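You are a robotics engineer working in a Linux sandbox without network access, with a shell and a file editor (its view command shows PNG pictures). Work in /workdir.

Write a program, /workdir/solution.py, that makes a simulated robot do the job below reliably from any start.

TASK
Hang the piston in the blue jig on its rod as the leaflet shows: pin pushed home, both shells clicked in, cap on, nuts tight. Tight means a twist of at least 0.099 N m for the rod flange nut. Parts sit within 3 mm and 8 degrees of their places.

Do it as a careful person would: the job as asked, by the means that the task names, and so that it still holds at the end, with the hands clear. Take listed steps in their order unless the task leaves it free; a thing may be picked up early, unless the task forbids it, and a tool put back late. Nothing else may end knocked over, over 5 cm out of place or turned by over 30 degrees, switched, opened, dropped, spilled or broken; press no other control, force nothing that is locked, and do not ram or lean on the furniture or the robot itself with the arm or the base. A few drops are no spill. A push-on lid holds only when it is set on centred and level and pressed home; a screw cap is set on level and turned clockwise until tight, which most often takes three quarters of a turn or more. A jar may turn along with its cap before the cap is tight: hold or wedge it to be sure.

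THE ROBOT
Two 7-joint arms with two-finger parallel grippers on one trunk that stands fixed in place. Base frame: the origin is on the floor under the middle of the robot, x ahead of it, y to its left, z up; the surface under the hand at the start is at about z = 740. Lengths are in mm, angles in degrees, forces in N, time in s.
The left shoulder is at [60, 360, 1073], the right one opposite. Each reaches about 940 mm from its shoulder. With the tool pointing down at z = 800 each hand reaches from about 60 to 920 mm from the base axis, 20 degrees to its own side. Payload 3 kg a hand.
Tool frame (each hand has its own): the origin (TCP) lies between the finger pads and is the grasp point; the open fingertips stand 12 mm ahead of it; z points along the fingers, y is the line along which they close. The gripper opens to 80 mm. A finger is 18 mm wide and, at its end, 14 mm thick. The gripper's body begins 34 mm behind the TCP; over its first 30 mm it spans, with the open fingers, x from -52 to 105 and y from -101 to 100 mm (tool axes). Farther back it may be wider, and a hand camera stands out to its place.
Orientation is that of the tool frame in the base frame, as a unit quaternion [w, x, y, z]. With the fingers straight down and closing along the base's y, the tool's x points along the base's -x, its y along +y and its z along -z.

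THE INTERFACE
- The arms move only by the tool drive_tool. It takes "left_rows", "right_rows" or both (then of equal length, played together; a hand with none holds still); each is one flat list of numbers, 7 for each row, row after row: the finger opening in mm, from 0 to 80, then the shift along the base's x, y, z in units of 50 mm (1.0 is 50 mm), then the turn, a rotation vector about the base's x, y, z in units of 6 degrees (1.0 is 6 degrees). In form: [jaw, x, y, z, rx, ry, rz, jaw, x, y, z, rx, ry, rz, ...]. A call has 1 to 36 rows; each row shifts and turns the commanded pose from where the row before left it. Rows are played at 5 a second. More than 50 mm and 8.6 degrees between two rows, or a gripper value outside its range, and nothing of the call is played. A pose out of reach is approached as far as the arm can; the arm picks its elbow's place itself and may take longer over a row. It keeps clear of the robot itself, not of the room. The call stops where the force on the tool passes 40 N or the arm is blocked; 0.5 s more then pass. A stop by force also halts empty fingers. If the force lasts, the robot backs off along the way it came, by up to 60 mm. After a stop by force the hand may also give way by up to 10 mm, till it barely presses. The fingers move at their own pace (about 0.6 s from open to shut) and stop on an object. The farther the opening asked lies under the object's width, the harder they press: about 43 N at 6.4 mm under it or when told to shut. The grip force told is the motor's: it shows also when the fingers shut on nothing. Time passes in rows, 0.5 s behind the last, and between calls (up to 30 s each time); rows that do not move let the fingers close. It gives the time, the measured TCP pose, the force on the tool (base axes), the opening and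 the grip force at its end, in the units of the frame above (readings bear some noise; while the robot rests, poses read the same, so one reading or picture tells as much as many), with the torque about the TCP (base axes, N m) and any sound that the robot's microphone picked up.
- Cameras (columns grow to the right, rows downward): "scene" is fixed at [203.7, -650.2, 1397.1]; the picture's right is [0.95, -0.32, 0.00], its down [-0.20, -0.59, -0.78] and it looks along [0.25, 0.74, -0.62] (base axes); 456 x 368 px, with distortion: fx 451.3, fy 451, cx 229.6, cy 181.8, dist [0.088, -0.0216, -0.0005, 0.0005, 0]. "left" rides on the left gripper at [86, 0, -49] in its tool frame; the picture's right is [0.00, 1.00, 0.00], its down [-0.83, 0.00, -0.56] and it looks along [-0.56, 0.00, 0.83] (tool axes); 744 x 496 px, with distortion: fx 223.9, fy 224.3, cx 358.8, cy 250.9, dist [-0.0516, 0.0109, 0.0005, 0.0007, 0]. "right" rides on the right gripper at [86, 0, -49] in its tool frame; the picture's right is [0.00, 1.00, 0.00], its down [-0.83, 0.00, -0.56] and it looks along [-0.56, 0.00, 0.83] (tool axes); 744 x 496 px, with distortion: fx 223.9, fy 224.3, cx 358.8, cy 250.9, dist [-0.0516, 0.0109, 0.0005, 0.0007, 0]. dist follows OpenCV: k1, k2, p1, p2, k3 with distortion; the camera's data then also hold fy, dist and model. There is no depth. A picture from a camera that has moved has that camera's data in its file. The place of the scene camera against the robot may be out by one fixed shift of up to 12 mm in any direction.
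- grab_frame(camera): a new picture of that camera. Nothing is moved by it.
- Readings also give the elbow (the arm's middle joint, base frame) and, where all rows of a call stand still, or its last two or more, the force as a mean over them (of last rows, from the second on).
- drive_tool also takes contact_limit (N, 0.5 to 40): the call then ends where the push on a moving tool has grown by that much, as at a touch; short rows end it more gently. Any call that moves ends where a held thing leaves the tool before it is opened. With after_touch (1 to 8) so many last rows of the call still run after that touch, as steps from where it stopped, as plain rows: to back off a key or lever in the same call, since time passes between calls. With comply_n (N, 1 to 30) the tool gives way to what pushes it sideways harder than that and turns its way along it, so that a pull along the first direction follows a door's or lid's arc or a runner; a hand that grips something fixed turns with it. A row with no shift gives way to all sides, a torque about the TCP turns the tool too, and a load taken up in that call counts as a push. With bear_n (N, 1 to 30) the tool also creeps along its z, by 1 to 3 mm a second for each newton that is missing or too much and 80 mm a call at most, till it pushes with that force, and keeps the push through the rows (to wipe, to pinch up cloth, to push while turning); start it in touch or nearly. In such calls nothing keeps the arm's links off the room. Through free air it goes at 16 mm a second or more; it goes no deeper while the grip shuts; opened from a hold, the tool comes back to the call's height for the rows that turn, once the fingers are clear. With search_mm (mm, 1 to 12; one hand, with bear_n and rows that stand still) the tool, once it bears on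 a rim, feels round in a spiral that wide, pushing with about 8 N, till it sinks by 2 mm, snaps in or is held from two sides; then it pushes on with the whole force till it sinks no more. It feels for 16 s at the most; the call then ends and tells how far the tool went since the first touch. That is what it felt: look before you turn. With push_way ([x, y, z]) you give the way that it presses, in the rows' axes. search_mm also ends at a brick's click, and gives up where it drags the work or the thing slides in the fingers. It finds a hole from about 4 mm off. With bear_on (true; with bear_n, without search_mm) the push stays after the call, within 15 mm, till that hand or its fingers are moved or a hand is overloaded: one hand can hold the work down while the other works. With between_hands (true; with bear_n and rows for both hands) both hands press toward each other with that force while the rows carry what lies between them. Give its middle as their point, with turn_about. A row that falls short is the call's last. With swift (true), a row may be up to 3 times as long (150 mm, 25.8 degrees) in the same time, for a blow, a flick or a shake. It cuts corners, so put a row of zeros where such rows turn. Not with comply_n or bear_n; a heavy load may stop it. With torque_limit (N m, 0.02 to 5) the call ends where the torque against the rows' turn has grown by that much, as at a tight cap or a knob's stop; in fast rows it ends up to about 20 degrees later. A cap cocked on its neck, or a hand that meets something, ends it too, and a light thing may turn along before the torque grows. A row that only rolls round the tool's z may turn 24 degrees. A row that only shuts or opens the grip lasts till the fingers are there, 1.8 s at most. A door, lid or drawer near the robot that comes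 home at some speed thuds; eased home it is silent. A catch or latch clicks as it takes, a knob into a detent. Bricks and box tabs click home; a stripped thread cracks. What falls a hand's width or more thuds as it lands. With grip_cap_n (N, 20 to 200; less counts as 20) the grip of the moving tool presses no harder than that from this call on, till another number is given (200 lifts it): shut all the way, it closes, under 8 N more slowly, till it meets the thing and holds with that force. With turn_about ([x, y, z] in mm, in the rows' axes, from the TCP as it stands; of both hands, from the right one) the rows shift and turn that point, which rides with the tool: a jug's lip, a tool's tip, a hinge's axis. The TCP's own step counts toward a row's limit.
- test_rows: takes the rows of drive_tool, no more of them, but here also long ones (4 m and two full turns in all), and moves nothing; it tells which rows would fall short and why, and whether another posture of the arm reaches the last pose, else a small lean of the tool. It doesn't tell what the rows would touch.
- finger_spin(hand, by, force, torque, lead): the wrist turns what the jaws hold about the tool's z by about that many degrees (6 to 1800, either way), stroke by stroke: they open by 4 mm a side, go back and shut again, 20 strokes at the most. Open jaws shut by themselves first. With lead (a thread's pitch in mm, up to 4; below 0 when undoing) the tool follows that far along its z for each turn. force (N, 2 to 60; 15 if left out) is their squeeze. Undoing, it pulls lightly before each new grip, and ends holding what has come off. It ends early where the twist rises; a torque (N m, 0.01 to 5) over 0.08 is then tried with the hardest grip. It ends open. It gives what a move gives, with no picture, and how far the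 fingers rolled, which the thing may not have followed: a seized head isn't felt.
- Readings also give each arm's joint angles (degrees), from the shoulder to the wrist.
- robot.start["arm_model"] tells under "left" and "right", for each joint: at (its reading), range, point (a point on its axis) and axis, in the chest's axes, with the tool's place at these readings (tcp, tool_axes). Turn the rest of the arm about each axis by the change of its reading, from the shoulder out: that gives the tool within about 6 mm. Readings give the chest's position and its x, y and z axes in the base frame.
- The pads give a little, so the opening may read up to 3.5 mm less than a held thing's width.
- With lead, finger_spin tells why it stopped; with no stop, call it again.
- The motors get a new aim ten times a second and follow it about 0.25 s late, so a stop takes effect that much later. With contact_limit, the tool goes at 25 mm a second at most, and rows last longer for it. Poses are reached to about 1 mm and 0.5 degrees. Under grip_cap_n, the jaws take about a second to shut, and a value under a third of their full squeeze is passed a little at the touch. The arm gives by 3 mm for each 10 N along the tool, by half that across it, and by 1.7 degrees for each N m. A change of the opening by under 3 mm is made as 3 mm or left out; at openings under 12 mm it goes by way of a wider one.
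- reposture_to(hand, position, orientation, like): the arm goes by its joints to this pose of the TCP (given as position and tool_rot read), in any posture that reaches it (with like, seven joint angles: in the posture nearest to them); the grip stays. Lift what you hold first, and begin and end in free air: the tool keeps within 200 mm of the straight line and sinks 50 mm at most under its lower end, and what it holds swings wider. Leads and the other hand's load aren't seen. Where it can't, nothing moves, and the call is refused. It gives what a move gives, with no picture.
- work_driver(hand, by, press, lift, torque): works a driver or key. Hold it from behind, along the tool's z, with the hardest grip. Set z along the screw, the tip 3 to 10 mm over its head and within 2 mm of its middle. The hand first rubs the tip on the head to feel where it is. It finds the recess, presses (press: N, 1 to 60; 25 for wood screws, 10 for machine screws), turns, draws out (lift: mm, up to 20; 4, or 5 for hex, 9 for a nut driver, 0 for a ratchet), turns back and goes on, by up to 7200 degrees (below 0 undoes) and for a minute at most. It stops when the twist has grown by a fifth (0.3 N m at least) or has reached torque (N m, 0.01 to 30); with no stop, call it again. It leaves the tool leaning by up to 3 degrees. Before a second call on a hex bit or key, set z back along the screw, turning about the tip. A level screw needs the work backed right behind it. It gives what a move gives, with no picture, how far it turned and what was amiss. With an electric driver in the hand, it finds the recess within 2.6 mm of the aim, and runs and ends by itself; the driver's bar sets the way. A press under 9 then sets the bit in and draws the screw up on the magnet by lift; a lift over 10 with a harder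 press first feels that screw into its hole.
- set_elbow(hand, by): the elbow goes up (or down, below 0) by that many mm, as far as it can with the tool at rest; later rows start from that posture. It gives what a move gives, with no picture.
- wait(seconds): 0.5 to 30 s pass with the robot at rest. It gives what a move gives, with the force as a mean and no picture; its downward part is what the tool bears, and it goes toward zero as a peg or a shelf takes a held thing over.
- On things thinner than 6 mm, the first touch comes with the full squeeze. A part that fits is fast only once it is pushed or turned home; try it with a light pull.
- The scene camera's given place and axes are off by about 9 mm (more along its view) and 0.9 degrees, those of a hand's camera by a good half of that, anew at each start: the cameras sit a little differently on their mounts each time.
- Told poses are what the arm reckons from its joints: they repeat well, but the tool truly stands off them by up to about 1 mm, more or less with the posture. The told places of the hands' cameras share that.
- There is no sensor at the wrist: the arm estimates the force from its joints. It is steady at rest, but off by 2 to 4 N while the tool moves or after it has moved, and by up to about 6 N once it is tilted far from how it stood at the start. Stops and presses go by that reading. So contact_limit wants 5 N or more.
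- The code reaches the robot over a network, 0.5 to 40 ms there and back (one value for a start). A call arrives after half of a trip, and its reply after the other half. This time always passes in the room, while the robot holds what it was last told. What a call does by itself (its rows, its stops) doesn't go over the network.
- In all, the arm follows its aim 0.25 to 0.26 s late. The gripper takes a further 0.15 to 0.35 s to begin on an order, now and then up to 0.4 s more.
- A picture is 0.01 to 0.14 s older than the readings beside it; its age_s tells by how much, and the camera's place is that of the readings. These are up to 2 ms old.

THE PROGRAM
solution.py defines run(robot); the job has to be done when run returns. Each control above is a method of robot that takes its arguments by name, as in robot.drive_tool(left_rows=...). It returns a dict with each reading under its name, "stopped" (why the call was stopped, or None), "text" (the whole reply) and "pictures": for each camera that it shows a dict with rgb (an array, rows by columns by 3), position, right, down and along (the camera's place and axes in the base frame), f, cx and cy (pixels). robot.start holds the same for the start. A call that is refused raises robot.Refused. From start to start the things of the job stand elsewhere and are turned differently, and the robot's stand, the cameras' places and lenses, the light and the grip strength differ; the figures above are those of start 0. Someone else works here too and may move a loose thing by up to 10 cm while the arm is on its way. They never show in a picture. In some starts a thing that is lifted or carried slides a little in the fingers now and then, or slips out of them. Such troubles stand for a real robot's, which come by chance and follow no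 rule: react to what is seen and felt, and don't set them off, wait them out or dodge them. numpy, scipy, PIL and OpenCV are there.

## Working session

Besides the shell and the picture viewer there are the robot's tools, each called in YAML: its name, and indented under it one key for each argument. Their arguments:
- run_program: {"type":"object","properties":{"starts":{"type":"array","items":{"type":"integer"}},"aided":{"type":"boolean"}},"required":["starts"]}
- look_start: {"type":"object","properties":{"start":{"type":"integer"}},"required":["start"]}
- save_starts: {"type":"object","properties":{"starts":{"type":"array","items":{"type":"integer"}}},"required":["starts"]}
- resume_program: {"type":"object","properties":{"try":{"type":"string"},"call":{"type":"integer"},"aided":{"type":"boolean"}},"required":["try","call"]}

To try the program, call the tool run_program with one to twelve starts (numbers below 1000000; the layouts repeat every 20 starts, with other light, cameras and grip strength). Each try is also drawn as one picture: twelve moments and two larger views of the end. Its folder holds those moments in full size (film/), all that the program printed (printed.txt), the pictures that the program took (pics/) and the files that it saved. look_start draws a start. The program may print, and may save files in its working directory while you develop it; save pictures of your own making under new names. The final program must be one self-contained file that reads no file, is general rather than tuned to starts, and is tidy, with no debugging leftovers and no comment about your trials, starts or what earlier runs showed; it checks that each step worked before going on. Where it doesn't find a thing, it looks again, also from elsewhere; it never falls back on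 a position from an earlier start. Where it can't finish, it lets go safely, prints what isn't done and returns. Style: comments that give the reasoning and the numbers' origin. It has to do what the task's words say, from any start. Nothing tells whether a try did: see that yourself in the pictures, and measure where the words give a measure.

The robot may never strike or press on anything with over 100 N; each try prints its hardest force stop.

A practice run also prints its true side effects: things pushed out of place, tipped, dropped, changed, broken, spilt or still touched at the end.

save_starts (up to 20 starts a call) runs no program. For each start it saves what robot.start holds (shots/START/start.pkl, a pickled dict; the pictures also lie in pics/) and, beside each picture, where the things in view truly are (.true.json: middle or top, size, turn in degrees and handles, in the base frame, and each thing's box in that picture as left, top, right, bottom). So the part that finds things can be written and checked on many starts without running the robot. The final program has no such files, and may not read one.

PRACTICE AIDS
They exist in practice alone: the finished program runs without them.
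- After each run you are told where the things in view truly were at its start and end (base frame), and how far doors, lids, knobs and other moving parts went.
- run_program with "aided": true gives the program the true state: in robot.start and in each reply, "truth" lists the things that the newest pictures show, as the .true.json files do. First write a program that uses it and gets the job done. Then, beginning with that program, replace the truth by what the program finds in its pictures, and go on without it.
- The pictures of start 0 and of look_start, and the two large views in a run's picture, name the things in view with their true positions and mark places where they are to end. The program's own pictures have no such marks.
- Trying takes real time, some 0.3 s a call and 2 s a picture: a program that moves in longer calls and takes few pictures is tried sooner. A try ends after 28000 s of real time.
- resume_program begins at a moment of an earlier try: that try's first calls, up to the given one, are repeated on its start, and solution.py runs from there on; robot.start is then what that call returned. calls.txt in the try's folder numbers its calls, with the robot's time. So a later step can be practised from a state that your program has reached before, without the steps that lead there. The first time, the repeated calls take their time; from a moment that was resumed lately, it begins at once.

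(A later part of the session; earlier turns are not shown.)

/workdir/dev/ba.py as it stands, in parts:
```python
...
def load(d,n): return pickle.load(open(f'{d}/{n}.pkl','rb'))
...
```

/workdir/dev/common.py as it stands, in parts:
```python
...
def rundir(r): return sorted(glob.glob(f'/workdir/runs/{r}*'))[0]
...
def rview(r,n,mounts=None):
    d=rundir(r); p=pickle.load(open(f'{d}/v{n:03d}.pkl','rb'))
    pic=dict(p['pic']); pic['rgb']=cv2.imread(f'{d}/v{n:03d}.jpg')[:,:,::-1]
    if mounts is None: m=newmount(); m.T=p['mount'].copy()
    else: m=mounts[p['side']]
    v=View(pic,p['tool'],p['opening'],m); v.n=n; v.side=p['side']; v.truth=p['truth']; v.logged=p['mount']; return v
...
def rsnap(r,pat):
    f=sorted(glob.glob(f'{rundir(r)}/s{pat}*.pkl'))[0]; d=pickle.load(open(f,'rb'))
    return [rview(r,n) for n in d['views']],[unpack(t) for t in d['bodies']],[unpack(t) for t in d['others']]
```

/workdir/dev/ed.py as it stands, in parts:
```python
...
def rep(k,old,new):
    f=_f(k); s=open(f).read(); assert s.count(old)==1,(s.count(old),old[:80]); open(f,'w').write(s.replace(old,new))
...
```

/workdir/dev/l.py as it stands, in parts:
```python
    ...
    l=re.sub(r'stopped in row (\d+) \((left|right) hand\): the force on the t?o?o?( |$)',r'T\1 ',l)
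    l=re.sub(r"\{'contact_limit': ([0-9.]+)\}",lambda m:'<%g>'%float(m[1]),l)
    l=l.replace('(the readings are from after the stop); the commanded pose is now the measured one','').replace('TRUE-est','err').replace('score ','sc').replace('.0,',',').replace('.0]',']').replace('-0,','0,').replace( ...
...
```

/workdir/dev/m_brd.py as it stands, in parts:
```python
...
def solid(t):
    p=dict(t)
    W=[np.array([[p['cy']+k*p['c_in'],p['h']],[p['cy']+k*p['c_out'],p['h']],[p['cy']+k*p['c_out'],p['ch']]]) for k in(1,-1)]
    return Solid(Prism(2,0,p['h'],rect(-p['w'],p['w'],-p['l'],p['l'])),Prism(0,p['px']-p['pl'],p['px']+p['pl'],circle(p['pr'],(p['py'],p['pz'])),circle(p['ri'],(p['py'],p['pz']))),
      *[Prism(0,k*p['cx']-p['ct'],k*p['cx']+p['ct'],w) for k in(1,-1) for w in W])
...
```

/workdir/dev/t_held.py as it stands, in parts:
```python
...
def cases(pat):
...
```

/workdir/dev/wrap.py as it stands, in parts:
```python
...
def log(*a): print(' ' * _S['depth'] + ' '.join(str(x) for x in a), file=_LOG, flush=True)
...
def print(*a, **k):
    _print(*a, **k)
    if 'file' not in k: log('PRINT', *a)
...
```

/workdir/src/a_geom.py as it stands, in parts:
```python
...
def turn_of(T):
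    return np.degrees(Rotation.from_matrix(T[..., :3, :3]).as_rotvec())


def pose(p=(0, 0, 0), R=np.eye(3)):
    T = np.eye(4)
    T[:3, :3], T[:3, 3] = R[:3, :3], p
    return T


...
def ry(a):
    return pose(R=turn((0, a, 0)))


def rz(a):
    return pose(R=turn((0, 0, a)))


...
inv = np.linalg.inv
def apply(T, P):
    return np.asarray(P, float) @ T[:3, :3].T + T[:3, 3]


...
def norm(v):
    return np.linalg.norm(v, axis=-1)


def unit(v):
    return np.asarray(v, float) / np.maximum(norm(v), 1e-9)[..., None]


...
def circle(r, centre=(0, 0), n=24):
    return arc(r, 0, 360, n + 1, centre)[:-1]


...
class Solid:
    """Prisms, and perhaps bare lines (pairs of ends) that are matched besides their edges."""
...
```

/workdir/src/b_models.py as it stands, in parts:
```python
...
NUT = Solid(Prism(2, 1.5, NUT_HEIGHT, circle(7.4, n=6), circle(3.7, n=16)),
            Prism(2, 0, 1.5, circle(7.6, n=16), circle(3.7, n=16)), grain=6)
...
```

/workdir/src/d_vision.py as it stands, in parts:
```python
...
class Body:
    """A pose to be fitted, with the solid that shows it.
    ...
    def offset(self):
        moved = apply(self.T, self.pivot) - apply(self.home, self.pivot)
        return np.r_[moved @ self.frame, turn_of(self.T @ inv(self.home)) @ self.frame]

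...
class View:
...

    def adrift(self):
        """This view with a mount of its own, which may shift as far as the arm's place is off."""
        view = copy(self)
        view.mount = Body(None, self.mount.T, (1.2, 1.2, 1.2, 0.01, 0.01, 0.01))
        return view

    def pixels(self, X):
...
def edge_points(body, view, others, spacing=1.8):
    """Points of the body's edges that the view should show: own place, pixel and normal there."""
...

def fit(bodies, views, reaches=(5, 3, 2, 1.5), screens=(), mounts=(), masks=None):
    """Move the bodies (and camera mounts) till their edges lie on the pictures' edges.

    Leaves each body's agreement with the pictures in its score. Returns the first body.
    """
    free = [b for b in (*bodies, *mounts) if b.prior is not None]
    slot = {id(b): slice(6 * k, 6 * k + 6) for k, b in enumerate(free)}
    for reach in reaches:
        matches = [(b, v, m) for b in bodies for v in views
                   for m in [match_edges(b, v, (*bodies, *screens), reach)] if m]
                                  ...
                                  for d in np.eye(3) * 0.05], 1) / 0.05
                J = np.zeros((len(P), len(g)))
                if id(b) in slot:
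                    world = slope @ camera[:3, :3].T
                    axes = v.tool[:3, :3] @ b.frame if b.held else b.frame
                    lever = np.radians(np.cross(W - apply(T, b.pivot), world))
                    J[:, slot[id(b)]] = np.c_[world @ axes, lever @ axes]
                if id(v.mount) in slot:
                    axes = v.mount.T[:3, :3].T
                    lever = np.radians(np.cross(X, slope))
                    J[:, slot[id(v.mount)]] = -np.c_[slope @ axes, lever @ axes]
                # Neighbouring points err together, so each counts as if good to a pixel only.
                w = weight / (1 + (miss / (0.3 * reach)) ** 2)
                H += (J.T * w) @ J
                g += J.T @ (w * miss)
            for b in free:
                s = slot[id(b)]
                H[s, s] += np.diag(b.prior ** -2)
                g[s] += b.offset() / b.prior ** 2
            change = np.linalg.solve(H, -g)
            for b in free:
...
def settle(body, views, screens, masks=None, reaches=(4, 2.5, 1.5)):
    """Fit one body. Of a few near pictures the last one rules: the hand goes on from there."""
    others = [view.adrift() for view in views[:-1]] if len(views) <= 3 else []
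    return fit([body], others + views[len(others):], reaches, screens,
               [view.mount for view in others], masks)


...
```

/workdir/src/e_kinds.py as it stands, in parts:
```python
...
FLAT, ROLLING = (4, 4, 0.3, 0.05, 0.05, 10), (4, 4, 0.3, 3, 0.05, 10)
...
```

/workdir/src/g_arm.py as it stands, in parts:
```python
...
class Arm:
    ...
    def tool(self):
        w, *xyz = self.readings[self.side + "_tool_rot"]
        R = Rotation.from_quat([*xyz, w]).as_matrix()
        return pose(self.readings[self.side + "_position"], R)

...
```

View /workdir/dev/v.png

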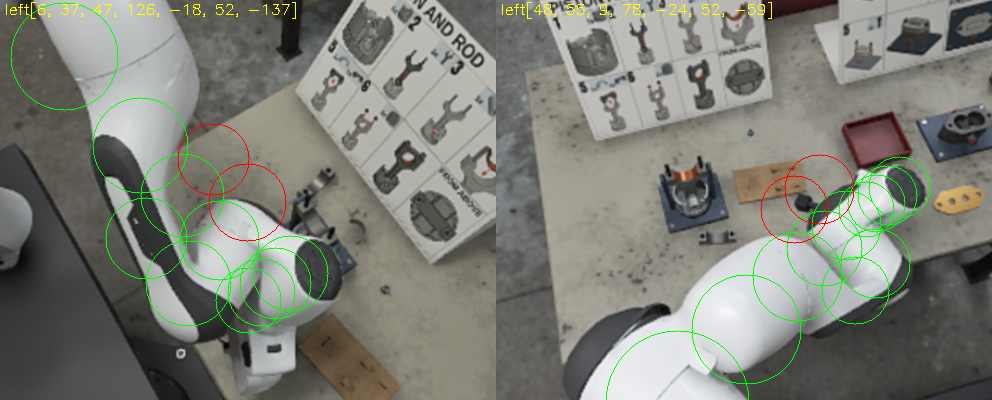

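```bash
cd /workdir && for d in runs/02[3-6]*; do grep -q finge $d/log.txt && { echo $d; grep -B1 'finge' $d/log.txt | grep '#' | sed -E "s/ J \[[^]]*\]//; s/'by': //; s/'torque': //; s/, 'lead': 1.25//; s/the twist at the wrist rose to the torque asked for/TQ/; s/'fingers rolled'/r/; s/stopped in row ([0-9]+) .*/T\1/; s/\{'contact_limit': ([0-9.]+)\}/<\1>/; s/ +/ /g; s/, /,/g" | cut -c1-150; }; done
```

```text
runs/023_start1
 #48 t90 l drive [672.4,221.1,756.1] w 22.4 F [-0.8,1.3,0.9] 
 #49 t91 l drive [671.8,220.4,801.3] w 0.0 F [0.4,0.9,0.3] T2
 #127 t206 l drive [537.8,258.2,755.5] w 22.8 F [-1.0,-0.1,0.8] 
 #128 t207 l drive [537.1,257.9,800.9] w 0.0 F [-0.3,0.2,0.3] T2
runs/026_start20
 #418 t633 l drive<8.0> [501.6,-31.0,946.2] w 13.9 F [-0.5,-0.8,7.2] 
 #419 t694 l finge{1440,0.125} [500.5,-29.8,942.3] w 24.1 F [0.4,-0.1,-1.5] {r: 1040.0,'strokes': 7} 
 #420 t754 l finge{1440,0.125} [499.2,-30.4,940.0] w 23.7 F [1.3,-0.6,-0.5] {r: 900.0,'strokes': 6} 
 #421 t787 l finge{1440,0.11} [498.6,-30.8,938.9] w 21.6 F [-1.0,1.0,-0.2] TQ {r: 191.0,'strokes': 4} 
 #475 t859 l drive<6> [499.2,28.9,946.0] w 13.9 F [-0.2,1.1,0.1] T5
 #476 t920 l finge{1440,0.125} [498.6,29.2,944.0] w 23.7 F [0.2,0.7,-0.5] {r: 1010.0,'strokes': 7} 
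 #477 t980 l finge{1440,0.125} [498.2,29.3,943.1] w 21.4 F [-1.5,0.6,0.1] {r: 930.0,'strokes': 6} 
 #478 t1013 l finge{1440,0.11} [499.2,30.4,941.6] w 20.4 F [-0.1,0.1,-1.1] TQ {r: 209.0,'strokes': 4} 
 #542 t1122 l drive<8.0> [503.7,28.7,942.6] w 24.4 F [0.3,1.9,-0.2] 
 #543 t1137 l finge{1440,0.125} [504.0,28.7,941.9] w 22.5 F [-0.9,-0.6,-0.6] TQ {r: 44.0,'strokes': 2} 
 #568 t1174 l drive<8.0> [506.2,29.6,938.2] w 24.4 F [-0.7,1.0,-0.1] 
 #569 t1218 l finge{1440,0.125} [504.2,29.9,939.1] w 22.8 F [-1.4,1.7,-0.8] TQ {r: 174.0,'strokes': 8} 
runs/026_start22
 #42 t85 r repos [318.2,203.9,928.0] w 22.6 F [3.0,0.4,-4.3] 
 #43 t86 r drive [318.9,204.7,850.9] w 0.0 F [2.3,1.5,0.9] T4
 #61 t117 l drive [322.7,208.6,755.7] w 22.8 F [-0.9,-2.5,0.1] 
 #62 t118 l drive [321.7,208.3,800.8] w 0.0 F [-0.5,-2.6,-1.0] T2
 #289 t481 r drive [551.4,-103.8,828.7] w 3.4 F [1.7,0.1,-0.5] 
 #290 t483 r repos [559.5,-170.3,825.2] w 0.0 F [3.3,-0.7,-0.8] stopped (right hand): the held thing left the tool; the commanded pose is now the meas
 #310 t512 r drive<8.0> [510.1,-167.6,772.4] w 14.6 F [1.2,0.5,1.0] T10
 #319 t525 r drive<8.0> [508.0,-181.1,773.2] w 14.6 F [4.4,1.8,1.8] T9
 #426 t690 r drive [491.7,179.2,953.1] w 22.0 F [2.3,1.7,-0.5] 
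 #427 t692 r repos [507.6,186.6,953.3] w 0.0 F [0.9,0.0,0.7] stopped (right hand): the held thing left the tool; the commanded pose is now the measure
 #543 t882 l drive<6> [450.2,21.1,946.9] w 13.9 F [0.2,-1.0,0.0] T9
 #544 t949 l finge{1440,0.125} [449.9,22.3,946.7] w 23.4 F [-1.1,-0.1,0.6] {r: 1060.0,'strokes': 7} 
 #545 t1010 l finge{1440,0.125} [449.7,22.8,946.2] w 21.3 F [0.5,-0.8,0.7] {r: 900.0,'strokes': 6} 
 #546 t1048 l finge{1440,0.11} [448.4,24.1,945.0] w 21.3 F [-1.2,-1.6,1.9] TQ {r: 137.0,'strokes': 4} 
runs/026_start23
 #340 t536 r drive<8.0> [549.6,-79.1,945.9] w 13.8 F [-0.5,-3.3,11.2] {'hardest press of base,trunk or arm so far': '44 N'} 
 #341 t599 r finge{1440,0.125} [547.1,-79.6,940.8] w 21.6 F [0.6,-0.1,-1.4] {'hardest press of base,trunk or arm so far': '44 N',r: 1090.0,'strokes': 
 #342 t659 r finge{1440,0.125} [546.4,-79.2,937.9] w 21.6 F [0.5,0.6,0.1] {'hardest press of base,trunk or arm so far': '44 N',r: 890.0,'strokes': 6} 
 #343 t682 r finge{1440,0.11} [545.8,-79.8,937.9] w 21.6 F [2.1,0.6,0.4] TQ {'hardest press of base,trunk or arm so far': '44 N',r: 136.0,'strokes': 3
 #455 t842 l drive<6> [550.1,-17.8,946.3] w 13.8 F [1.0,0.4,-1.1] T7
 #456 t906 l finge{1440,0.125} [551.2,-17.5,948.6] w 23.4 F [0.2,0.4,-2.6] {'hardest press of base,trunk or arm so far': '44 N',r: 1100.0,'strokes': 7
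 #457 t932 l finge{1440,0.125} [551.0,-17.4,951.0] w 0.0 F [3.5,-0.4,-3.3] the force on the tool passed its limit at 40 N (the readings are from after
 #481 t962 l drive<8.0> [551.4,-20.1,941.5] w 23.9 F [-1.8,0.3,-2.5] {'hardest press of base,trunk or arm so far': '44 N'} 
 #482 t1033 l finge{1440,0.125} [551.0,-19.9,937.6] w 22.6 F [1.7,-1.9,-2.1] TQ {'hardest press of base,trunk or arm so far': '44 N',r: 992.0,'strokes
runs/026_start24
 #349 t548 r drive<8.0> [752.7,-29.7,946.2] w 13.9 F [1.7,-1.6,9.5] 
 #350 t610 r finge{1440,0.125} [750.7,-30.2,943.6] w 23.7 F [2.5,0.1,1.6] {r: 1040.0,'strokes': 7} 
 #351 t670 r finge{1440,0.125} [748.8,-30.9,941.3] w 21.4 F [1.2,-0.3,1.2] {r: 900.0,'strokes': 6} 
 #352 t703 r finge{1440,0.11} [748.4,-31.1,940.0] w 21.6 F [1.5,-1.3,1.9] TQ {r: 191.0,'strokes': 4} 
 #385 t752 l drive<6> [749.8,29.2,946.6] w 14.0 F [0.8,1.7,0.5] T8
 #386 t812 l finge{1440,0.125} [747.6,30.0,943.7] w 23.7 F [3.5,0.8,-0.1] {r: 1010.0,'strokes': 7} 
 #387 t882 l finge{1440,0.125} [748.3,28.8,940.8] w 21.6 F [2.4,-0.3,-1.1] {r: 1080.0,'strokes': 7} 
 #388 t906 l finge{1440,0.11} [749.6,28.1,940.8] w 21.6 F [1.8,0.9,-2.1] TQ {r: 87.0,'strokes': 3} grep: runs/024_start4/log.txt: No such file or directory
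```

```bash
cd /workdir && timeout 550 python3 dev/t_held.py '02[3-6]*' | cut -c1-150
```

```text
023 1 023 rod true [-2.7  0.4 -1.5] fit-err [0.7 0.5 0.2] g [-0.3  0.   1. ] turn 1 sc 0.37>0.69
023 1 028 rod true [ 4.6 -0.3  1.1] fit-err [ 3.7 -0.6 -2.5] g [ 0.3 -0.   1. ] turn -2 sc 0.12>0.45
023 2 016 rod true [ 3.7 -1.  -0.7] fit-err [ 2.7 -0.8 -1. ] g [0. 0. 1.] turn -0 sc 0.37>0.64
023 2 021 rod true [ 2.4 -1.4 -1.1] fit-err [ 2.1 -1.3 -0.9] g [-0. -0.  1.] turn -0 sc 0.60>0.63
025 14 017 rod true [3.9 0.2 0.9] fit-err [2.3 0.3 0.9] g [-1.   0.   0.3] turn -0 sc 0.19>0.66
025 14 038 silver true [ 3.2 -0.9 -1.6] fit-err [ 3.5 -1.3 -1.3] g [-0. -0.  1.] turn 2 sc 0.50>0.67
025 14 041 silver true [ 2.5 -0.6  0.3] fit-err [ 2.8 -0.7 -2.1] g [0.4 0.  0.9] turn -2 sc 0.39>0.58
025 14 049 silver true [-3.3 -1.3 -0.6] fit-err [ 1.  -1.   3.7] g [ 0. -0.  1.] turn 2 sc 0.13>0.41
026 20 017 rod true [2.9 0.3 0.4] fit-err [1.9 0.4 1.6] g [-1.  -0.   0.3] turn 0 sc 0.32>0.68
026 20 029 copper true [ 3.8  1.4 -0.2] fit-err [ 4.2  1.5 -1.4] g [ 0. -0.  1.] turn 1 sc 0.70>0.74
026 20 037 copper true [4.  1.3 0.3] fit-err [3.  0.7 0.5] g [ 0.2 -0.   1. ] turn 1 sc 0.50>0.64
026 20 041 copper true [ 2.7 -0.9  0.4] fit-err [ 2.  -1.5  1. ] g [0. 0. 1.] turn -0 sc 0.56>0.71
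026 20 062 cap true [ 1.1 -0.2 -0.4] fit-err [-1.6 -0.7  5.2] g [ 0.6 -0.   0.8] turn -2 sc 0.14>0.42
026 20 063 cap true [-4.7 -1.1  4.5] fit-err [-4.1 -0.7 -3. ] g [-0.8 -0.   0.6] turn 8 sc 0.25>0.70
026 21 017 rod true [ 2.2  0.1 -1.5] fit-err [-0.4  0.2 -0.6] g [-1.   0.   0.3] turn -0 sc 0.39>0.62
026 21 022 pin true [ 3.7  0.5 -2.8] fit-err [0.4 0.6 0.3] g [0.3 0.5 0.8] turn 0 sc 0.24>0.53
026 21 027 copper true [ 1.6  0.3 -1. ] fit-err [ 2.1  0.3 -1.2] g [-0.8 -0.   0.7] turn 1 sc 0.78>0.78
026 21 091 cap true [-1.1  0.5 -1.5] fit-err [ 0.   0.4 -2.2] g [-1.  0.  0.] turn -0 sc 0.59>0.61
026 21 095 cap true [-0.2 -0.3 -0.6] fit-err [-0.9 -0.2 -2.8] g [ 0.7 -0.   0.7] turn -5 sc 0.39>0.46
026 21 131 first  true [-1.7 -0.2 -0. ] fit-err [-4.  -0.1  2.5] g [-0. -0.  1.] turn 2 sc 0.37>0.46
026 21 132 first  true [-4.2  0.2  2.6] fit-err [-5.6  0.3  3.2] g [0. 0. 1.] turn 4 sc 0.42>0.45
026 22 032 pin true [ 3.6 -0.5 -1.4] fit-err [ 0.9 -0.6  3.8] g [ 0.4 -0.5  0.8] turn -3 sc 0.29>0.54
026 22 033 pin true [-1.1  0.3  3.3] fit-err [ 7.4  0.4 -4.8] g [-0.9 -0.   0.4] turn 3 sc 0.39>0.66
026 22 046 copper true [ 1.5  1.1 -0.3] fit-err [ 2.   0.5 -1. ] g [-0. -0.  1.] turn -0 sc 0.57>0.70
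026 22 069 silver true [2.3 0.1 1.2] fit-err [2.2 0.3 0.4] g [-0. -0.  1.] turn -1 sc 0.36>0.67
026 23 016 rod true [ 2.1  1.1 -0.2] fit-err [-0.2  1.1  0.4] g [-1.   0.   0.3] turn -0 sc 0.37>0.64
026 23 021 pin true [ 1.9 -0.5 -2. ] fit-err [-1.7 -0.3  2.1] g [ 0.3 -0.5  0.8] turn -1 sc 0.24>0.55
026 23 026 copper true [ 0.5 -2.2 -0.7] fit-err [ 0.4 -2.4 -0.1] g [-0.8 -0.   0.7] turn 0 sc 0.67>0.67
026 23 050 first  true [-1.3  0.7  0.5] fit-err [-5.3  0.6  2.1] g [0.3 0.  0.9] turn 10 sc 0.49>0.49
026 23 061 first  true [-2.8  1.   0.1] fit-err [-3.   1.   0.7] g [0. 0. 1.] turn 4 sc 0.25>0.38
026 23 062 first  true [-2.9 -0.4 -0. ] fit-err [-3.8 -0.4  0.7] g [ 0.1 -0.   1. ] turn 7 sc 0.32>0.44
026 24 017 rod true [ 2.2  0.3 -1.3] fit-err [-0.2  0.2 -0.3] g [-0.9 -0.   0.3] turn -0 sc 0.37>0.62
026 24 022 pin true [ 1.4 -0.4 -3. ] fit-err [-0.1 -0.3 -0.2] g [0.5 0.  0.9] turn 0 sc 0.14>0.49
026 24 027 copper true [ 2.8 -0.2 -1.7] fit-err [ 2.6 -0.1 -2.2] g [0.3 0.  0.9] turn 2 sc 0.74>0.76
026 24 034 copper true [ 1.3 -0.4  0.2] fit-err [ 2.6 -0.1 -0.2] g [-0.2  0.   1. ] turn -1 sc 0.66>0.73
026 24 039 silver true [ 0.8  0.4 -0.8] fit-err [ 2.1  0.6 -1.6] g [ 0.4 -0.   0.9] turn 0 sc 0.64>0.66
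026 24 048 cap true [ 1.4  0.4 -0.4] fit-err [ -3.4   0.5 -11.5] g [-1. -0. -0.] turn 26 sc 0.43>0.54
026 25 016 rod true [ 2.8 -1.   0.3] fit-err [ 1.6 -0.9 -0.3] g [-0. -0.  1.] turn 0 sc 0.45>0.70
026 25 020 rod true [ 3.7 -1.3  0.4] fit-err [ 1.9 -1.2  0.7] g [-1.  -0.   0.3] turn 0 sc 0.26>0.63
026 25 021 rod true [ 2.1 -0.2 -0.6] fit-err [ 1.9 -0.1 -0.4] g [0.3 0.  0.9] turn -0 sc 0.62>0.68
026 25 025 rod true [ 2.7 -0.3 -1. ] fit-err [ 0.2 -0.4  0. ] g [-1.  -0.   0.3] turn -0 sc 0.44>0.66
026 25 033 pin true [ 3.1  0.3 -0.8] fit-err [1.1 0.4 1.2] g [ 0.3 -0.5  0.8] turn -1 sc 0.45>0.57
026 25 038 copper true [ 1.4 -1.3 -0.5] fit-err [ 2.  -1.3 -0.7] g [-0.8  0.   0.7] turn 1 sc 0.77>0.76
{'ok': 43}
```

```bash
cd /workdir && cat dev/t_pick.py dev/t_loc.py; cat > dev/e24.py <<'E'
exec(open('/workdir/dev/common.py').read())
import re
# errors of logged estimates (truth - estimate) in the tool frame of the last view
from collections import defaultdict
S=defaultdict(list)
for d in sorted(glob.glob('/workdir/runs/02[56]*')):
    n=0; per=defaultdict(list)
    for l in open(d+'/log.txt'):
        m=re.match(r' *view (\d+)',l)
        if m: n=int(m[1])
        m=re.match(r' *(locate|refit) (\w+).*?(held)? (?:half \(25|score).*TRUE-est (\[[^]]*\])',l)
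        if m and 'NONE' not in l:
            p=pickle.load(open(f'{d}/v{n:03d}.pkl','rb')); e=np.array(json.loads(m[4]))@p['tool'][:3,:3]
            if norm(e)<6:
                k=(m[1],m[2],'held' in l); S[k].append(e)
                if m[2] in('rod','cap','copper','silver') : per[p['side']].append(e); per[p['side']+'m']=p['mount'][:3,3]
    print(d[-7:],*[f"{s[0]} {np.median(per[s],0).round(1)} m {per[s+'m'].round(1)}" for s in('left','right') if s in per])
for k,v in sorted(S.items()): print(k,len(v),np.median(v,0).round(1),np.std(v,0).round(1))
E
python3 dev/e24.py
```

```text
# t_pick.py RUNGLOB: error of near locates in the last view's tool frame
__name__='x'
exec(open('/workdir/dev/t_loc.py').read())
R={}
for f in sorted(glob.glob(f'/workdir/runs/{sys.argv[1]}/s*_loc_*.pkl')):
    d=pickle.load(open(f,'rb'))
    if len(d['views'])>2 or not d['bodies']: continue
    r=f.split('/')[-2]; name=f.split('/')[-1][9:-4].replace('_',' ')
    p=pickle.load(open(f'/workdir/runs/{r}/v{d["views"][-1]:03d}.pkl','rb')); T=d['bodies'][0][1]; K=KINDS[name].solid
    tr=[t for t in p['truth'] if t['name'].endswith(NAMES[name])]
    if not tr: continue
    m=apply(T,(K.skin.min(0)+K.skin.max(0))/2 if name!='rod' else (0,0,68.5)); c=min((np.array(t['centre']) for t in tr),key=lambda c:norm(c-m))
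    R.setdefault((name.split()[-1],p['side']),[]).append(np.r_[(c-m)@p['tool'][:3,:3],(c-m)@T[:3,:3]])
for k,v in sorted(R.items()):
    v=np.array(v); print(k,len(v),'tool med',np.median(v[:,:3],0).round(1),'mad',(1.48*np.median(abs(v-np.median(v,0)),0))[:3].round(1),'max',abs(v).max(0)[:3].round(1),'| own med',np.median(v[:,3:],0).round(1))
# t_loc.py RUNGLOB [name pattern] : re-run locate on the near snapshots
exec(open('/workdir/dev/common.py').read())
import re
NAMES = {'rod': 'connecting rod', 'cap': 'rod cap', 'pin': 'wrist pin', 'copper shell': 'copper bearing shell', 'silver shell': 'silver bearing shell', 'first nut': 'nut', 'second nut': 'nut'}
KINDS={'rod':ROD_KIND,'cap':CAP_KIND,'pin':PIN_KIND,'copper shell':SHELL_KIND,'silver shell':SHELL_KIND,'first nut':NUT_KIND,'second nut':NUT_KIND}
SOL={'jig':JIG,'piston':PISTON,'board':BOARD,'tray':TRAY,'leaflet':LEAFLET,'neighbour':NEIGHBOUR}
if os.environ.get('X'): exec(os.environ['X'])
def scene_of(os_,name):
    part=Part(name,KINDS[name],{'copper shell':True,'silver shell':False}.get(name)); sc=Scene([part]); sc.floor=740.
    for k,b in enumerate(os_):
        if b.name in SOL: b.solid=SOL[b.name]
        sc.fixed[b.name if b.name not in sc.fixed else b.name+str(k)]=b
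    return sc,part
if __name__=='__main__':
  items=[]
  for f in sorted(glob.glob(f'/workdir/runs/{sys.argv[1]}/s*_loc_*.pkl')):
    if len(sys.argv)>2 and not re.search(sys.argv[2],f): continue
    d=pickle.load(open(f,'rb'))
    if len(d['views'])>3: continue
    r=f.split('/')[-2]; tag=f.split('/')[-1][1:-4]; name=tag[8:].replace('_',' ')
    vs,bs,os_=rsnap(r,tag); sc,part=scene_of(os_,name)
    tr=[t for t in vs[-1].truth if t['name'].endswith(NAMES[name])]
    if not tr: continue
    ref=apply(bs[0].T,part.solid.middle) if bs else vs[-1].tool[:3,3]
    t=min(tr,key=lambda t:norm(np.array(t['centre'])-ref)); c=np.array(t['centre']); t0=time.time()
    ok=sc.locate(part,vs,c+(3,-3,0),(25,25)); mid=(part.solid.skin.min(0)+part.solid.skin.max(0))/2
    old='%s %s'%((c-apply(bs[0].T,mid)).round(1),bs[0].T[2,:3].round(2)) if bs else ''
    print(r,tag,'tilt',t['tilt'],'|',('err %s up %s sc %.2f %s'%((c-apply(part.body.T,mid)).round(1),part.body.T[2,:3].round(2),part.body.score,'LEAN'*bool(part.body.prior[2]==5))) if ok else 'NONE','| old',old,'%.0fs'%(time.time()-t0),flush=True)
    if ok: items.append((vs[-1],[part.body],r[:3]+tag,os_))
  if items: draw(items[:12],cols=min(4,len(items)),size=(400,340))
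start14 l [ 0.  -0.1 -0.1] m [-2.3  0.9 11.3] r [ 1.4 -0.1  0. ] m [ 4.7 -4.2  0. ]
_start4
start20 l [0.8 0.2 0. ] m [0.4 1.8 0.7] r [ 1.1 -0.1  0. ] m [-0.8 -0.7 -7.5]
start21 l [-0.   0.4 -0.1] m [-3.  -0.8 -4. ] r [ 0.8  0.6 -0. ] m [ 3.  -0.9 -3. ]
start22 l [ 1.4 -0.5  0.4] m [0.6 3.6 7.2] r [0.5 0.1 0. ] m [  7.5   0.7 -12.6]
start23 l [ 0.2  0.3 -0.3] m [-1.6 -0.4 -8.3] r [ 0.4  0.3 -0.1] m [-0.7  1.1 -6.6]
start24 l [ 0.8  0.2 -0.3] m [-5.   1.4  1.7] r [ 0.8  0.2 -0. ] m [ 2.6  3.6 -7. ]
start25 l [ 0.2 -0.6 -0.4] m [ 3.6 -0.7  3.4] r [ 1.1 -0.2  0. ] m [ -0.    5.7 -10. ]
('locate', 'cap', False) 26 [ 0.3  0.3 -0. ] [0.6 0.6 0.6]
('locate', 'copper', False) 26 [0.6 0.3 0. ] [1.  0.8 0.3]
('locate', 'first', False) 35 [ 0.1  0.  -0. ] [1.3 0.5 0.3]
('locate', 'pin', False) 17 [ 1.1  0.1 -1.1] [1.1 0.5 0.7]
('locate', 'rod', False) 20 [ 0.5 -0.  -0. ] [0.9 0.8 0.4]
('locate', 'second', False) 15 [0.1 0.  0. ] [0.6 0.7 1.2]
('locate', 'silver', False) 33 [ 0.3 -0.1  0. ] [1.4 0.7 1.2]
('refit', 'cap', False) 16 [ 0.5  0.2 -0.3] [1.  0.8 0.4]
('refit', 'cap', True) 14 [ 0.8 -0.  -0.6] [1.5 0.5 1.9]
('refit', 'copper', True) 17 [ 1.5 -0.1 -0.2] [1.4 1.  0.9]
('refit', 'first', True) 11 [-1.2 -0.   0.1] [2.4 0.5 1. ]
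('refit', 'pin', True) 9 [0.4 0.1 0.6] [0.8 0.4 1.2]
('refit', 'piston', False) 23 [ 0.2  0.2 -0.1] [1.  0.5 0.8]
('refit', 'rod', False) 46 [ 0.8  0.  -0.2] [0.7 0.6 0.6]
('refit', 'rod', True) 10 [1.4 0.2 0.1] [1.  0.7 0.7]
('refit', 'silver', True) 17 [ 0.9  0.2 -0.1] [1.3 0.7 1.3]
```

```bash
cd /workdir && cp -r src dev/src_bak2 && cat dev/ed.py && cat > dev/t_held2.py <<'E'
__name__='x'
exec(open('/workdir/dev/t_held.py').read())
import re
def first_cases(pat):
  for r,tag,name,vs,bs,os_,mid,c in cases(pat):
    L=open(f'/workdir/runs/{r}/log.txt').read().splitlines(); n=vs[-1].n
    i=[k for k,l in enumerate(L) if re.match(rf' *view {n}$',l)][0]
    j=max(k for k in range(i) if 'PICK' in L[k])
    if any('held' in l and 'refit' in l for l in L[j:i]): continue
    pv=max(int(l.split()[1]) for l in L[:j] if re.match(r' *view \d+$',l))
    R=pickle.load(open(f'/workdir/runs/{r}/v{pv:03d}.pkl','rb'))['tool'][:3,:3]
    if any(re.match(rf' *view {n-1}$',l) for l in L[j:i]): vs=[rview(r,n-1)]+vs
    yield r,tag,name,vs,bs,os_,mid,c,R
C=list(first_cases('02[3-6]*'))
pickle.dump([(r,tag,name,[v.n for v in vs],mid,c,R) for r,tag,name,vs,bs,os_,mid,c,R in C],open('/workdir/dev/held.pkl','wb')); print(len(C))
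E
python3 dev/t_held2.py
```

```text
import glob
def _f(k): return '/workdir/'+k if '/' in k else glob.glob('/workdir/src/%s_*.py'%k)[0]
def rep(k,old,new):
    f=_f(k); s=open(f).read(); assert s.count(old)==1,(s.count(old),old[:80]); open(f,'w').write(s.replace(old,new))
def between_(k,a,b,new):
    "replace from a (inclusive) up to b (exclusive)"
    f=_f(k); s=open(f).read(); assert s.count(a)==1,(s.count(a),a); i=s.index(a); j=s.index(b,i) if b else len(s); open(f,'w').write(s[:i]+new+s[j:])
79
```

```bash
cd /workdir && python3 - <<'E'
exec(open('/workdir/dev/ed.py').read())
rep('d','''    def adrift(self):
        """This view with a mount of its own, which may shift as far as the arm's place is off."""
        view = copy(self)
        view.mount = Body(None, self.mount.T, (1.2, 1.2, 1.2, 0.01, 0.01, 0.01))
        return view
''','''    def adrift(self, spread, frame=np.eye(3)):
        """This view with a mount of its own, which may shift by `spread` along the given axes."""
        view = copy(self)
        view.mount = Body(None, self.mount.T, (*spread, 0.01, 0.01, 0.01), frame)
        return view
''')
rep('d','axes = v.mount.T[:3, :3].T\n','axes = v.mount.T[:3, :3].T @ v.mount.frame\n')
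rep('d','screens=(), mounts=(), masks=None):\n    """Move','screens=(), mounts=(), masks=None, trust=1.0):\n    """Move')
rep('d','w = weight / (1 + (miss','w = trust * weight / (1 + (miss')
rep('d','others = [view.adrift() for view','others = [view.adrift((1.2, 1.2, 1.2)) for view')
E
cat > dev/t_held3.py <<'E'
exec(open('/workdir/dev/common.py').read())
C=pickle.load(open('/workdir/dev/held.pkl','rb'))
def fit_held(body,views,screens,reaches,trust,ray):
    to=apply(inv(views[-1].told)@views[-1].tool@body.T,body.solid.middle)
    z=unit(to); x=unit(np.cross((0,1,0),z)); F=np.c_[x,np.cross(z,x),z]
    vs=[v.adrift((0.2,0.2,ray*norm(to)+0.01),F) for v in views]
    return fit([body],vs,reaches,screens,[v.mount for v in vs],trust=trust)
V={'none':None,'old':0,'t.1':(0.1,0.03,(2,.3,.7,.3,1.5,.3)),'t.03':(0.03,0.03,(2,.3,.7,.3,1.5,.3)),'t.1r0':(0.1,0.0,(2,.3,.7,.3,1.5,.3)),'t1':(1,0.03,(2,.3,.7,.3,1.5,.3))}
if os.environ.get('V'): V=eval(os.environ['V'])
E_={}
for r,tag,name,ns,mid,c,R in C:
    _,bs,os_=rsnap(r,tag); vs=[rview(r,n) for n in ns]; os_=[o for o in os_ if not o.held]; b0=bs[1]
    up=R[2]; F=ry(np.degrees(np.arctan2(up[0],up[2])))[:3,:3]
    for k,o in V.items():
        b=b0 if o is None else bs[0] if o==0 else fit_held(Body(b0.solid,b0.T,o[2],F,b0.pivot,True),vs,os_,(6,4,2.5,1.5),o[0],o[1])
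        e=(c-apply(b.T,mid)-(0.8,0,0))@F
        E_.setdefault(name.split()[-1],{}).setdefault(k,[]).append([e[0],e[2],turn_of(b.T@inv(b0.T))[1],b.score])
pickle.dump(E_,open('/tmp/E.pkl','wb'))
for n,d in E_.items():
    for k,v in d.items():
        v=np.array(v); print(n,len(v),k,'mean',v[:,:2].mean(0).round(1),'rms',np.sqrt((v[:,:3]**2).mean(0)).round(1),'max',abs(v[:,:3]).max(0).round(1),'sc %.2f min %.2f'%(np.median(v[:,3]),v[:,3].min()))
E
python3 dev/t_held3.py
```

```text
rod 13 none mean [-1.4 -0. ] rms [2.2 1.  0. ] max [3.8 1.8 0. ] sc 0.00 min 0.00
rod 13 old mean [-0.2  0.1] rms [1.  0.9 0.2] max [1.9 1.8 0.5] sc 0.00 min 0.00
rod 13 t.1 mean [-0.6  0.1] rms [1.6 1.  0.2] max [4.  1.5 0.5] sc 0.64 min 0.38
rod 13 t.03 mean [-0.6  0.1] rms [1.6 1.  0.1] max [4.2 1.5 0.3] sc 0.63 min 0.37
rod 13 t.1r0 mean [-0.3  0.1] rms [1.4 0.9 0.2] max [3.9 1.9 0.5] sc 0.64 min 0.38
rod 13 t1 mean [-0.6  0.1] rms [1.4 1.  0.9] max [2.9 1.5 3. ] sc 0.64 min 0.40
pin 9 none mean [-1.6  0.8] rms [2.  1.3 0. ] max [3.7 2.4 0. ] sc 0.00 min 0.00
pin 9 old mean [ 0.8 -0.8] rms [1.3 1.4 1.3] max [3.  3.4 2.9] sc 0.00 min 0.00
pin 9 t.1 mean [-2.   0.2] rms [2.5 0.7 0.4] max [4.3 1.4 0.9] sc 0.51 min 0.40
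pin 9 t.03 mean [-1.9  0.4] rms [2.4 0.9 0.4] max [4.2 1.7 0.7] sc 0.44 min 0.36
pin 9 t.1r0 mean [-2.   0.3] rms [2.5 0.7 0.4] max [4.7 1.4 0.7] sc 0.48 min 0.39
pin 9 t1 mean [-1.8  0.1] rms [2.3 0.7 0.6] max [4.5 0.9 1.7] sc 0.52 min 0.47
shell 33 none mean [-0.2  0.1] rms [1.5 0.7 0. ] max [4.  1.6 0. ] sc 0.00 min 0.00
shell 33 old mean [-0.4  0.2] rms [1.4 1.2 1. ] max [3.4 3.4 2.2] sc 0.00 min 0.00
shell 33 t.1 mean [-0.3  0. ] rms [1.3 0.7 0.3] max [3.4 1.5 0.8] sc 0.68 min 0.24
shell 33 t.03 mean [-0.2  0. ] rms [1.3 0.7 0.2] max [3.5 1.5 0.5] sc 0.66 min 0.23
shell 33 t.1r0 mean [-0.3  0. ] rms [1.3 0.7 0.3] max [3.4 1.4 1. ] sc 0.67 min 0.24
shell 33 t1 mean [-0.4  0.2] rms [1.2 0.8 1.8] max [3.  3.  9.9] sc 0.68 min 0.40
cap 14 none mean [ 0.8 -0.4] rms [1.1 0.9 0. ] max [2.1 1.6 0. ] sc 0.00 min 0.00
cap 14 old mean [0.5 1. ] rms [1.7 3.5 7.1] max [ 4.2 11.5 26. ] sc 0.00 min 0.00
cap 14 t.1 mean [ 0.2 -0.3] rms [0.7 0.8 0.4] max [1.9 1.6 0.9] sc 0.66 min 0.41
cap 14 t.03 mean [ 0.3 -0.3] rms [0.7 0.9 0.2] max [1.9 1.6 0.3] sc 0.65 min 0.39
cap 14 t.1r0 mean [0.3 0. ] rms [0.6 0.8 0.5] max [1.6 1.8 0.9] sc 0.63 min 0.36
cap 14 t1 mean [ 0.2 -0.4] rms [0.8 0.8 0.8] max [1.9 1.6 2.2] sc 0.67 min 0.41
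nut 10 none mean [ 1.2 -0.1] rms [1.8 0.4 0. ] max [3.6 0.6 0. ] sc 0.00 min 0.00
nut 10 old mean [ 1.9 -0.2] rms [3.  0.9 5.2] max [ 6.4  2.5 10.1] sc 0.00 min 0.00
nut 10 t.1 mean [ 1.  -0.1] rms [1.5 0.4 0.1] max [2.8 0.6 0.3] sc 0.43 min 0.38
nut 10 t.03 mean [ 1.  -0.1] rms [1.5 0.4 0. ] max [2.8 0.6 0.1] sc 0.45 min 0.40
nut 10 t.1r0 mean [ 1.  -0.1] rms [1.5 0.4 0.1] max [2.8 0.6 0.2] sc 0.44 min 0.40
nut 10 t1 mean [ 1.1 -0.1] rms [1.7 0.4 1.3] max [3.3 0.6 2.9] sc 0.45 min 0.40
```

```bash
cd /workdir && grep -m7 'locate' runs/026_start21/log.txt | cut -c1-170 | tail -2; W=150 python3 dev/l.py 026_start21 '=== fit_nut' | grep -v 'drive<[68]>' | head -48
```

```text
 locate first nut half (260, 360): [453.5, 110.7, 746.0] up [-0.0, -0.0, 1.0] score 0.45  TRUE-est [-0.5, 0.3, 0.0] tilt 0 yaw -67.0 (cpu 22s)
 locate second nut half (260, 360): [785.4, -117.0, 746.0] up [-0.0, -0.0, 1.0] score 0.43  TRUE-est [-0.4, -1.0, 0.0] tilt 0 yaw -13.0 (cpu 19s)
=== fit_nut
 APPROACH first nut to_go [12.9 23.9 34.9]
  locate first nut half (25,25): [450.2,110.8,746.4] up [0.05,0.01,-1] sc0.37 LEAN err [2.8,0.2,-0.4] tilt 0 yaw -67.0
  locate first nut half (25,25): [452.9,110.4,746] up [0,0,1] sc0.65 err [0.1,0.6,0] tilt 0 yaw -67.0
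  locate first nut half (25,25): [448.7,111.2,746.5] up [-0.08,0.04,-1] sc0.38 LEAN err [4.3,-0.2,-0.5] tilt 0 yaw -67.0
  locate first nut half (25,25): [452.8,110.8,746] up [0,0,1] sc0.70 err [0.2,0.2,0] tilt 0 yaw -67.0
PRINT Setback: the pictures of the first nut disagree
RECOVER
=== fit_nut
 APPROACH first nut to_go [12.9 23.9 34.9]
  locate first nut half (25,25): [453.5,111.1,746] up [0,0,-1] sc0.34 err [-0.5,-0.1,0] tilt 0 yaw -67.0
  locate first nut half (25,25): [453.2,110.7,746] up [0,0,1] sc0.73 err [-0.2,0.3,0] tilt 0 yaw -67.0
  locate first nut half (25,25): [453.4,111.3,746] up [0,0,-1] sc0.34 err [-0.4,-0.3,0] tilt 0 yaw -67.0
  locate first nut half (25,25): [453.3,110.9,746] up [0,0,1] sc0.73 err [-0.3,0.1,0] tilt 0 yaw -67.0
PRINT Setback: the pictures of the first nut disagree
RECOVER
=== fit_nut
 APPROACH first nut to_go [12.9 23.9 34.9]
  locate first nut half (25,25): [453.2,111.5,746] up [0,0,-1] sc0.33 err [-0.2,-0.5,0] tilt 0 yaw -67.0
  locate first nut half (25,25): [453.9,110.6,746] up [0,0,1] sc0.76 err [-0.9,0.4,0] tilt 0 yaw -67.0
  locate first nut half (25,25): [448.7,111.1,746.4] up [0.06,0.01,-1] sc0.36 LEAN err [4.3,-0.1,-0.4] tilt 0 yaw -67.0
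  locate first nut half (25,25): [453.4,110.1,746] up [0,0,1] sc0.75 err [-0.4,0.9,0] tilt 0 yaw -67.0
PRINT Setback: the pictures of the first nut disagree
RECOVER
=== fit_nut
 APPROACH first nut to_go [12.9 23.9 34.9]
  locate first nut half (25,25): [449.9,110.9,746.5] up [0.07,0.05,-1] sc0.38 LEAN err [3.1,0.1,-0.5] tilt 0 yaw -67.0
  locate first nut half (25,25): [453.5,109.5,746] up [0,0,1] sc0.65 err [-0.5,1.5,0] tilt 0 yaw -67.0
  locate first nut half (25,25): [453.4,110.9,746] up [0,0,-1] sc0.36 err [-0.4,0.1,0] tilt 0 yaw -67.0
  locate first nut half (25,25): [453.1,110.9,746] up [0,0,1] sc0.73 err [-0.1,0.1,0] tilt 0 yaw -67.0
PRINT Setback: the pictures of the first nut disagree
RECOVER
=== fit_nut
 APPROACH first nut to_go [12.9 23.9 34.9]
  locate first nut half (25,25): [454.5,111,746] up [0,0,1] sc0.33 err [-1.5,0,0] tilt 0 yaw -67.0
 PICK first nut left grip 0 open 29 cost 11.6 [454.5,111,755.2] tilt 0 yaw 173
  #563 l drive [454.6,110.9,755.7] w 14.1
 CHOSE to fit the first nut: left #2 cost 2.6 [650.4,18,941.7] tilt 0 yaw -60
 refit first nut held sc0.46 moved [2.1,-0.2,-2.5] [0,1.5,0] at [649,19.4,954.6] err [2,-3.4,-2.6] tilt 0 yaw 61.0
 refit rod sc0.53 moved [0.5,0.1,-0.4] [0.6,-0.2,0] at [650.2,48.9,851.2] err [-0.2,0.1,-0.2] tilt 1 yaw 0.0
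   ... 29 more
PRINT Setback: the first nut would not go in
RECOVER
 PUT DOWN first nut
  drop cost 13.1 at [480.9,20.5,740.1] tool tilt 2 yaw -140 up [0,0,1]
  refit first nut held sc0.45 moved [0.8,-0.2,-0.6] [0,3.9,0] at [482.1,21.9,791.1] err [-4.1,-3.9,-3.1] tilt 1 yaw -20.0
=== fit_nut
 APPROACH first nut to_go [12.9 23.9 34.9]
```

```bash
cd /workdir && cat > dev/e25.py <<'E'
exec(open('/workdir/dev/common.py').read())
items=[]
def add(r,pat,k):
    f=sorted(glob.glob(f'{rundir(r)}/s*loc_{pat}_nut.pkl'))[k]; tag=os.path.basename(f)[1:-4]
    vs,bs,os_=rsnap(r,tag); v=vs[-1]
    t=min([t for t in v.truth if 'nut' in t['name']],key=lambda t:norm(np.array(t['centre'])-v.tool[:3,3]))
    b=Body(NUT,pose(np.array(t['centre'])-(0,0,6))@rz(t['yaw']+YAW),FLAT); fit([b],[v],(2,1.5))
    print(r,tag,t['yaw'],b.offset().round(1),round(b.score,2))
    items.append((v,[b],'%s %.2f'%(tag[:3],b.score)))
    v2=copy(v); items.append((v,[Body(Solid(lines=[[(8,8,0),(8,8,.1)],[(-8,-8,12),(-8,-8,12.1)],[(8,-8,0),(8,-8,.1)],[(-8,8,12),(-8,8,12.1)]]),b.T)],''))
YAW=float(os.environ.get('YAW',0))
add('026_start21','first',1); add('026_start21','first',2); add('026_start24','first',1); add('026_start20','second',1)
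import cv2
ims=[]
for v,(b,),t in items[::2]:
    uv=edge_points(b,v,[],0.7)[1]; c=(uv.max(0)+uv.min(0))/2; s=7; size=(280,280)
    M=np.array([[-s,0,size[0]/2+s*c[0]],[0,-s,size[1]/2+s*c[1]]])
    im=cv2.warpAffine(np.clip(v.rgb[:,:,::-1]*1.5,0,255).astype(np.uint8),M,size,flags=cv2.INTER_CUBIC); o=im.copy()
    for q in uv@M[:,:2].T+M[:,2]: cv2.circle(o,tuple(np.round(q).astype(int)),1,(0,255,0),-1)
    cv2.putText(o,t,(4,14),0,0.5,(0,255,255)); ims.append(np.vstack([im,o]))
cv2.imwrite('dev/v.png',np.hstack(ims))
E
python3 dev/e25.py
```

```text
026_start21 097_loc_first_nut -67.0 [ 0.4  0.2 -0.  -0.   0.  -1.9] 0.18
026_start21 099_loc_first_nut -67.0 [ 0.1  0.2 -0.   0.  -0.   2.8] 0.61
026_start24 059_loc_first_nut -93.0 [-0.1  0.4 -0.   0.   0.   0.6] 0.45
026_start20 075_loc_second_nut -169.0 [-0.6 -0.3  0.   0.   0.   1.1] 0.42
```

View /workdir/dev/v.png

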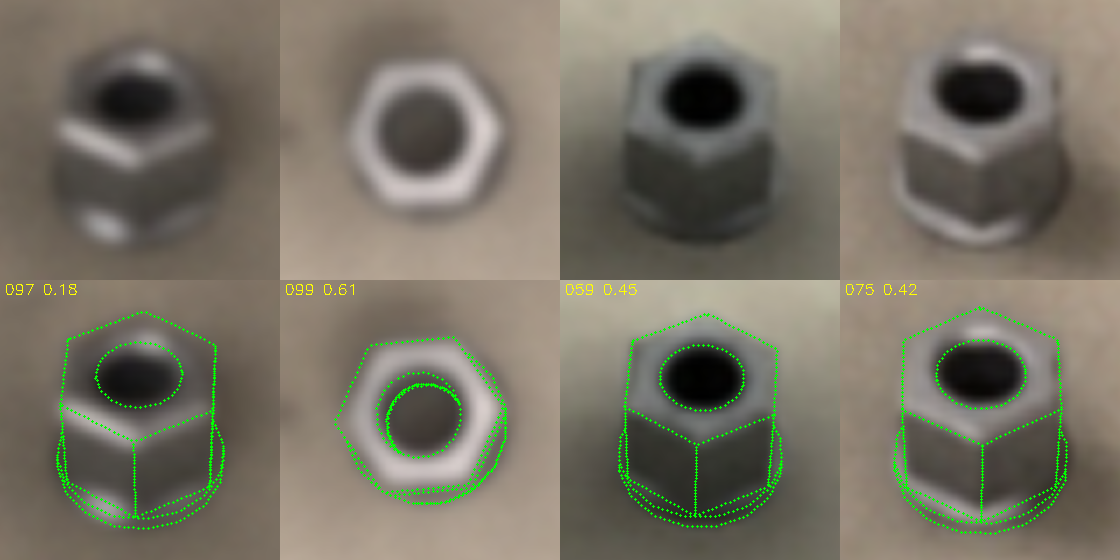

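```bash
cd /workdir && W=150 python3 dev/l.py 026_start25 '=== fit_rod' '=== fit_pin' | grep -E 'refit|PRINT|drive<' | tail -22 | head -14; W=170 python3 dev/l.py 026_start25 'CHOSE to fit the copper' 'not found' | tail -24
```

```text
  refit rod held sc0.70 moved [1.2,-0.1,0.6] [-0.1,0.3,0.1] at [379.2,198.3,795.7] err [1.8,-0.3,0.3] tilt 90 yaw -131.0
  #44 r drive<8> [374.8,203.9,763.5] w 22.6
  #45 r drive<8> [374.7,203.8,758.4] w 22.6 T8
  #56 r drive<8> [375,201.9,755] w 41.5
 refit rod held sc0.63 moved [1.8,-0.1,-0.3] [0.1,0.1,0.7] at [548.7,48.8,892.4] err [1.3,1.2,1.6] tilt 1 yaw -1.0
 refit piston sc0.52 moved [2.2,0.5,0.1] [0,0,0.3] at [552,49.9,778.2] err [-2,0.1,0.8] tilt 0 yaw -180.0
 #69 r drive<8> [548,49.8,874.9] w 22.6
 #70 r drive<6> [547.7,50.3,871] w 22.6 T8
 #80 r drive<6> [552.8,49.7,871.1] w 22.6 T7
 #81 r drive<8> [543.6,49.4,874.7] w 22.6
 #82 r drive<6> [543.7,50,871] w 22.6 T8
PRINT Setback: the rod would not go in
  refit rod held sc0.68 moved [0.3,-0.1,-0.2] [0,-0.3,-0.2] at [379.1,198.9,796.2] err [1.9,0.1,-0.2] tilt 91 yaw 164.0
  #90 r drive<8> [372.6,198.9,759.4] w 22.6
 #227 r drive<6> [549.3,31.6,944] w 16.8
 #228 r drive<8> [549.1,32,908.5] w 16.8
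 CHOSE to press the copper shell: right #4 cost 2.3 [544.7,51.1,897.5] tilt 50 yaw 179
 refit rod sc0.32 moved [-0.7,-0.9,-0.1] [-0.2,0,-0.4] at [549.7,49.9,850.6] err [1.3,0.1,0.4] tilt 0 yaw -2.0
PRINT Setback: the work is not as it was left
RECOVER
=== fit_copper
 CHOSE to press the copper shell: left #1 cost 2.5 [556.1,50.8,897.5] tilt 50 yaw -1
 refit rod sc0.59 moved [0.5,-0.8,-0.1] [0,-0.3,-0.4] at [551.1,50.2,850.6] err [-0.1,-0.2,0.4] tilt 0 yaw -2.0
 #252 l drive<10> [556.6,50.2,908.9] w 19.1 T14
 #253 l drive<18> [556.7,50.2,908.9] w 19.1
 #256 l drive<12> [557.4,49.5,893.7] w 0.0 T14
 #257 l drive<22> [557.8,49.8,893.5] w 0.0 T8
 #258 l drive<30> [557.9,49.8,893.5] w 0.0 T9
 #259 l drive<38> [560,49,894.1] w 0.3 F [-0.7,-0.5,5.4] stopped in row 10 (left hand): the force on the tool passed its limit at 45 N
PRINT Setback: the copper shell did not click
RECOVER
=== fit_copper
 LOOK_AROUND
 locate copper shell half (150,150): NONE err [8.6,0,-0.6] tilt 1 yaw -2.0
 SURVEY
 fixtures [('leaflet','[744.5,9,739.2]',0.68),('tray','[579.2,-381,738.4]',0.67),('board','[510.6,-92.7,739.1]',0.56)]
 locate copper shell half (260,360): NONE err [29.3,51.5,143] tilt 1 yaw -2.0
PRINT Setback: the copper shell was not found
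```

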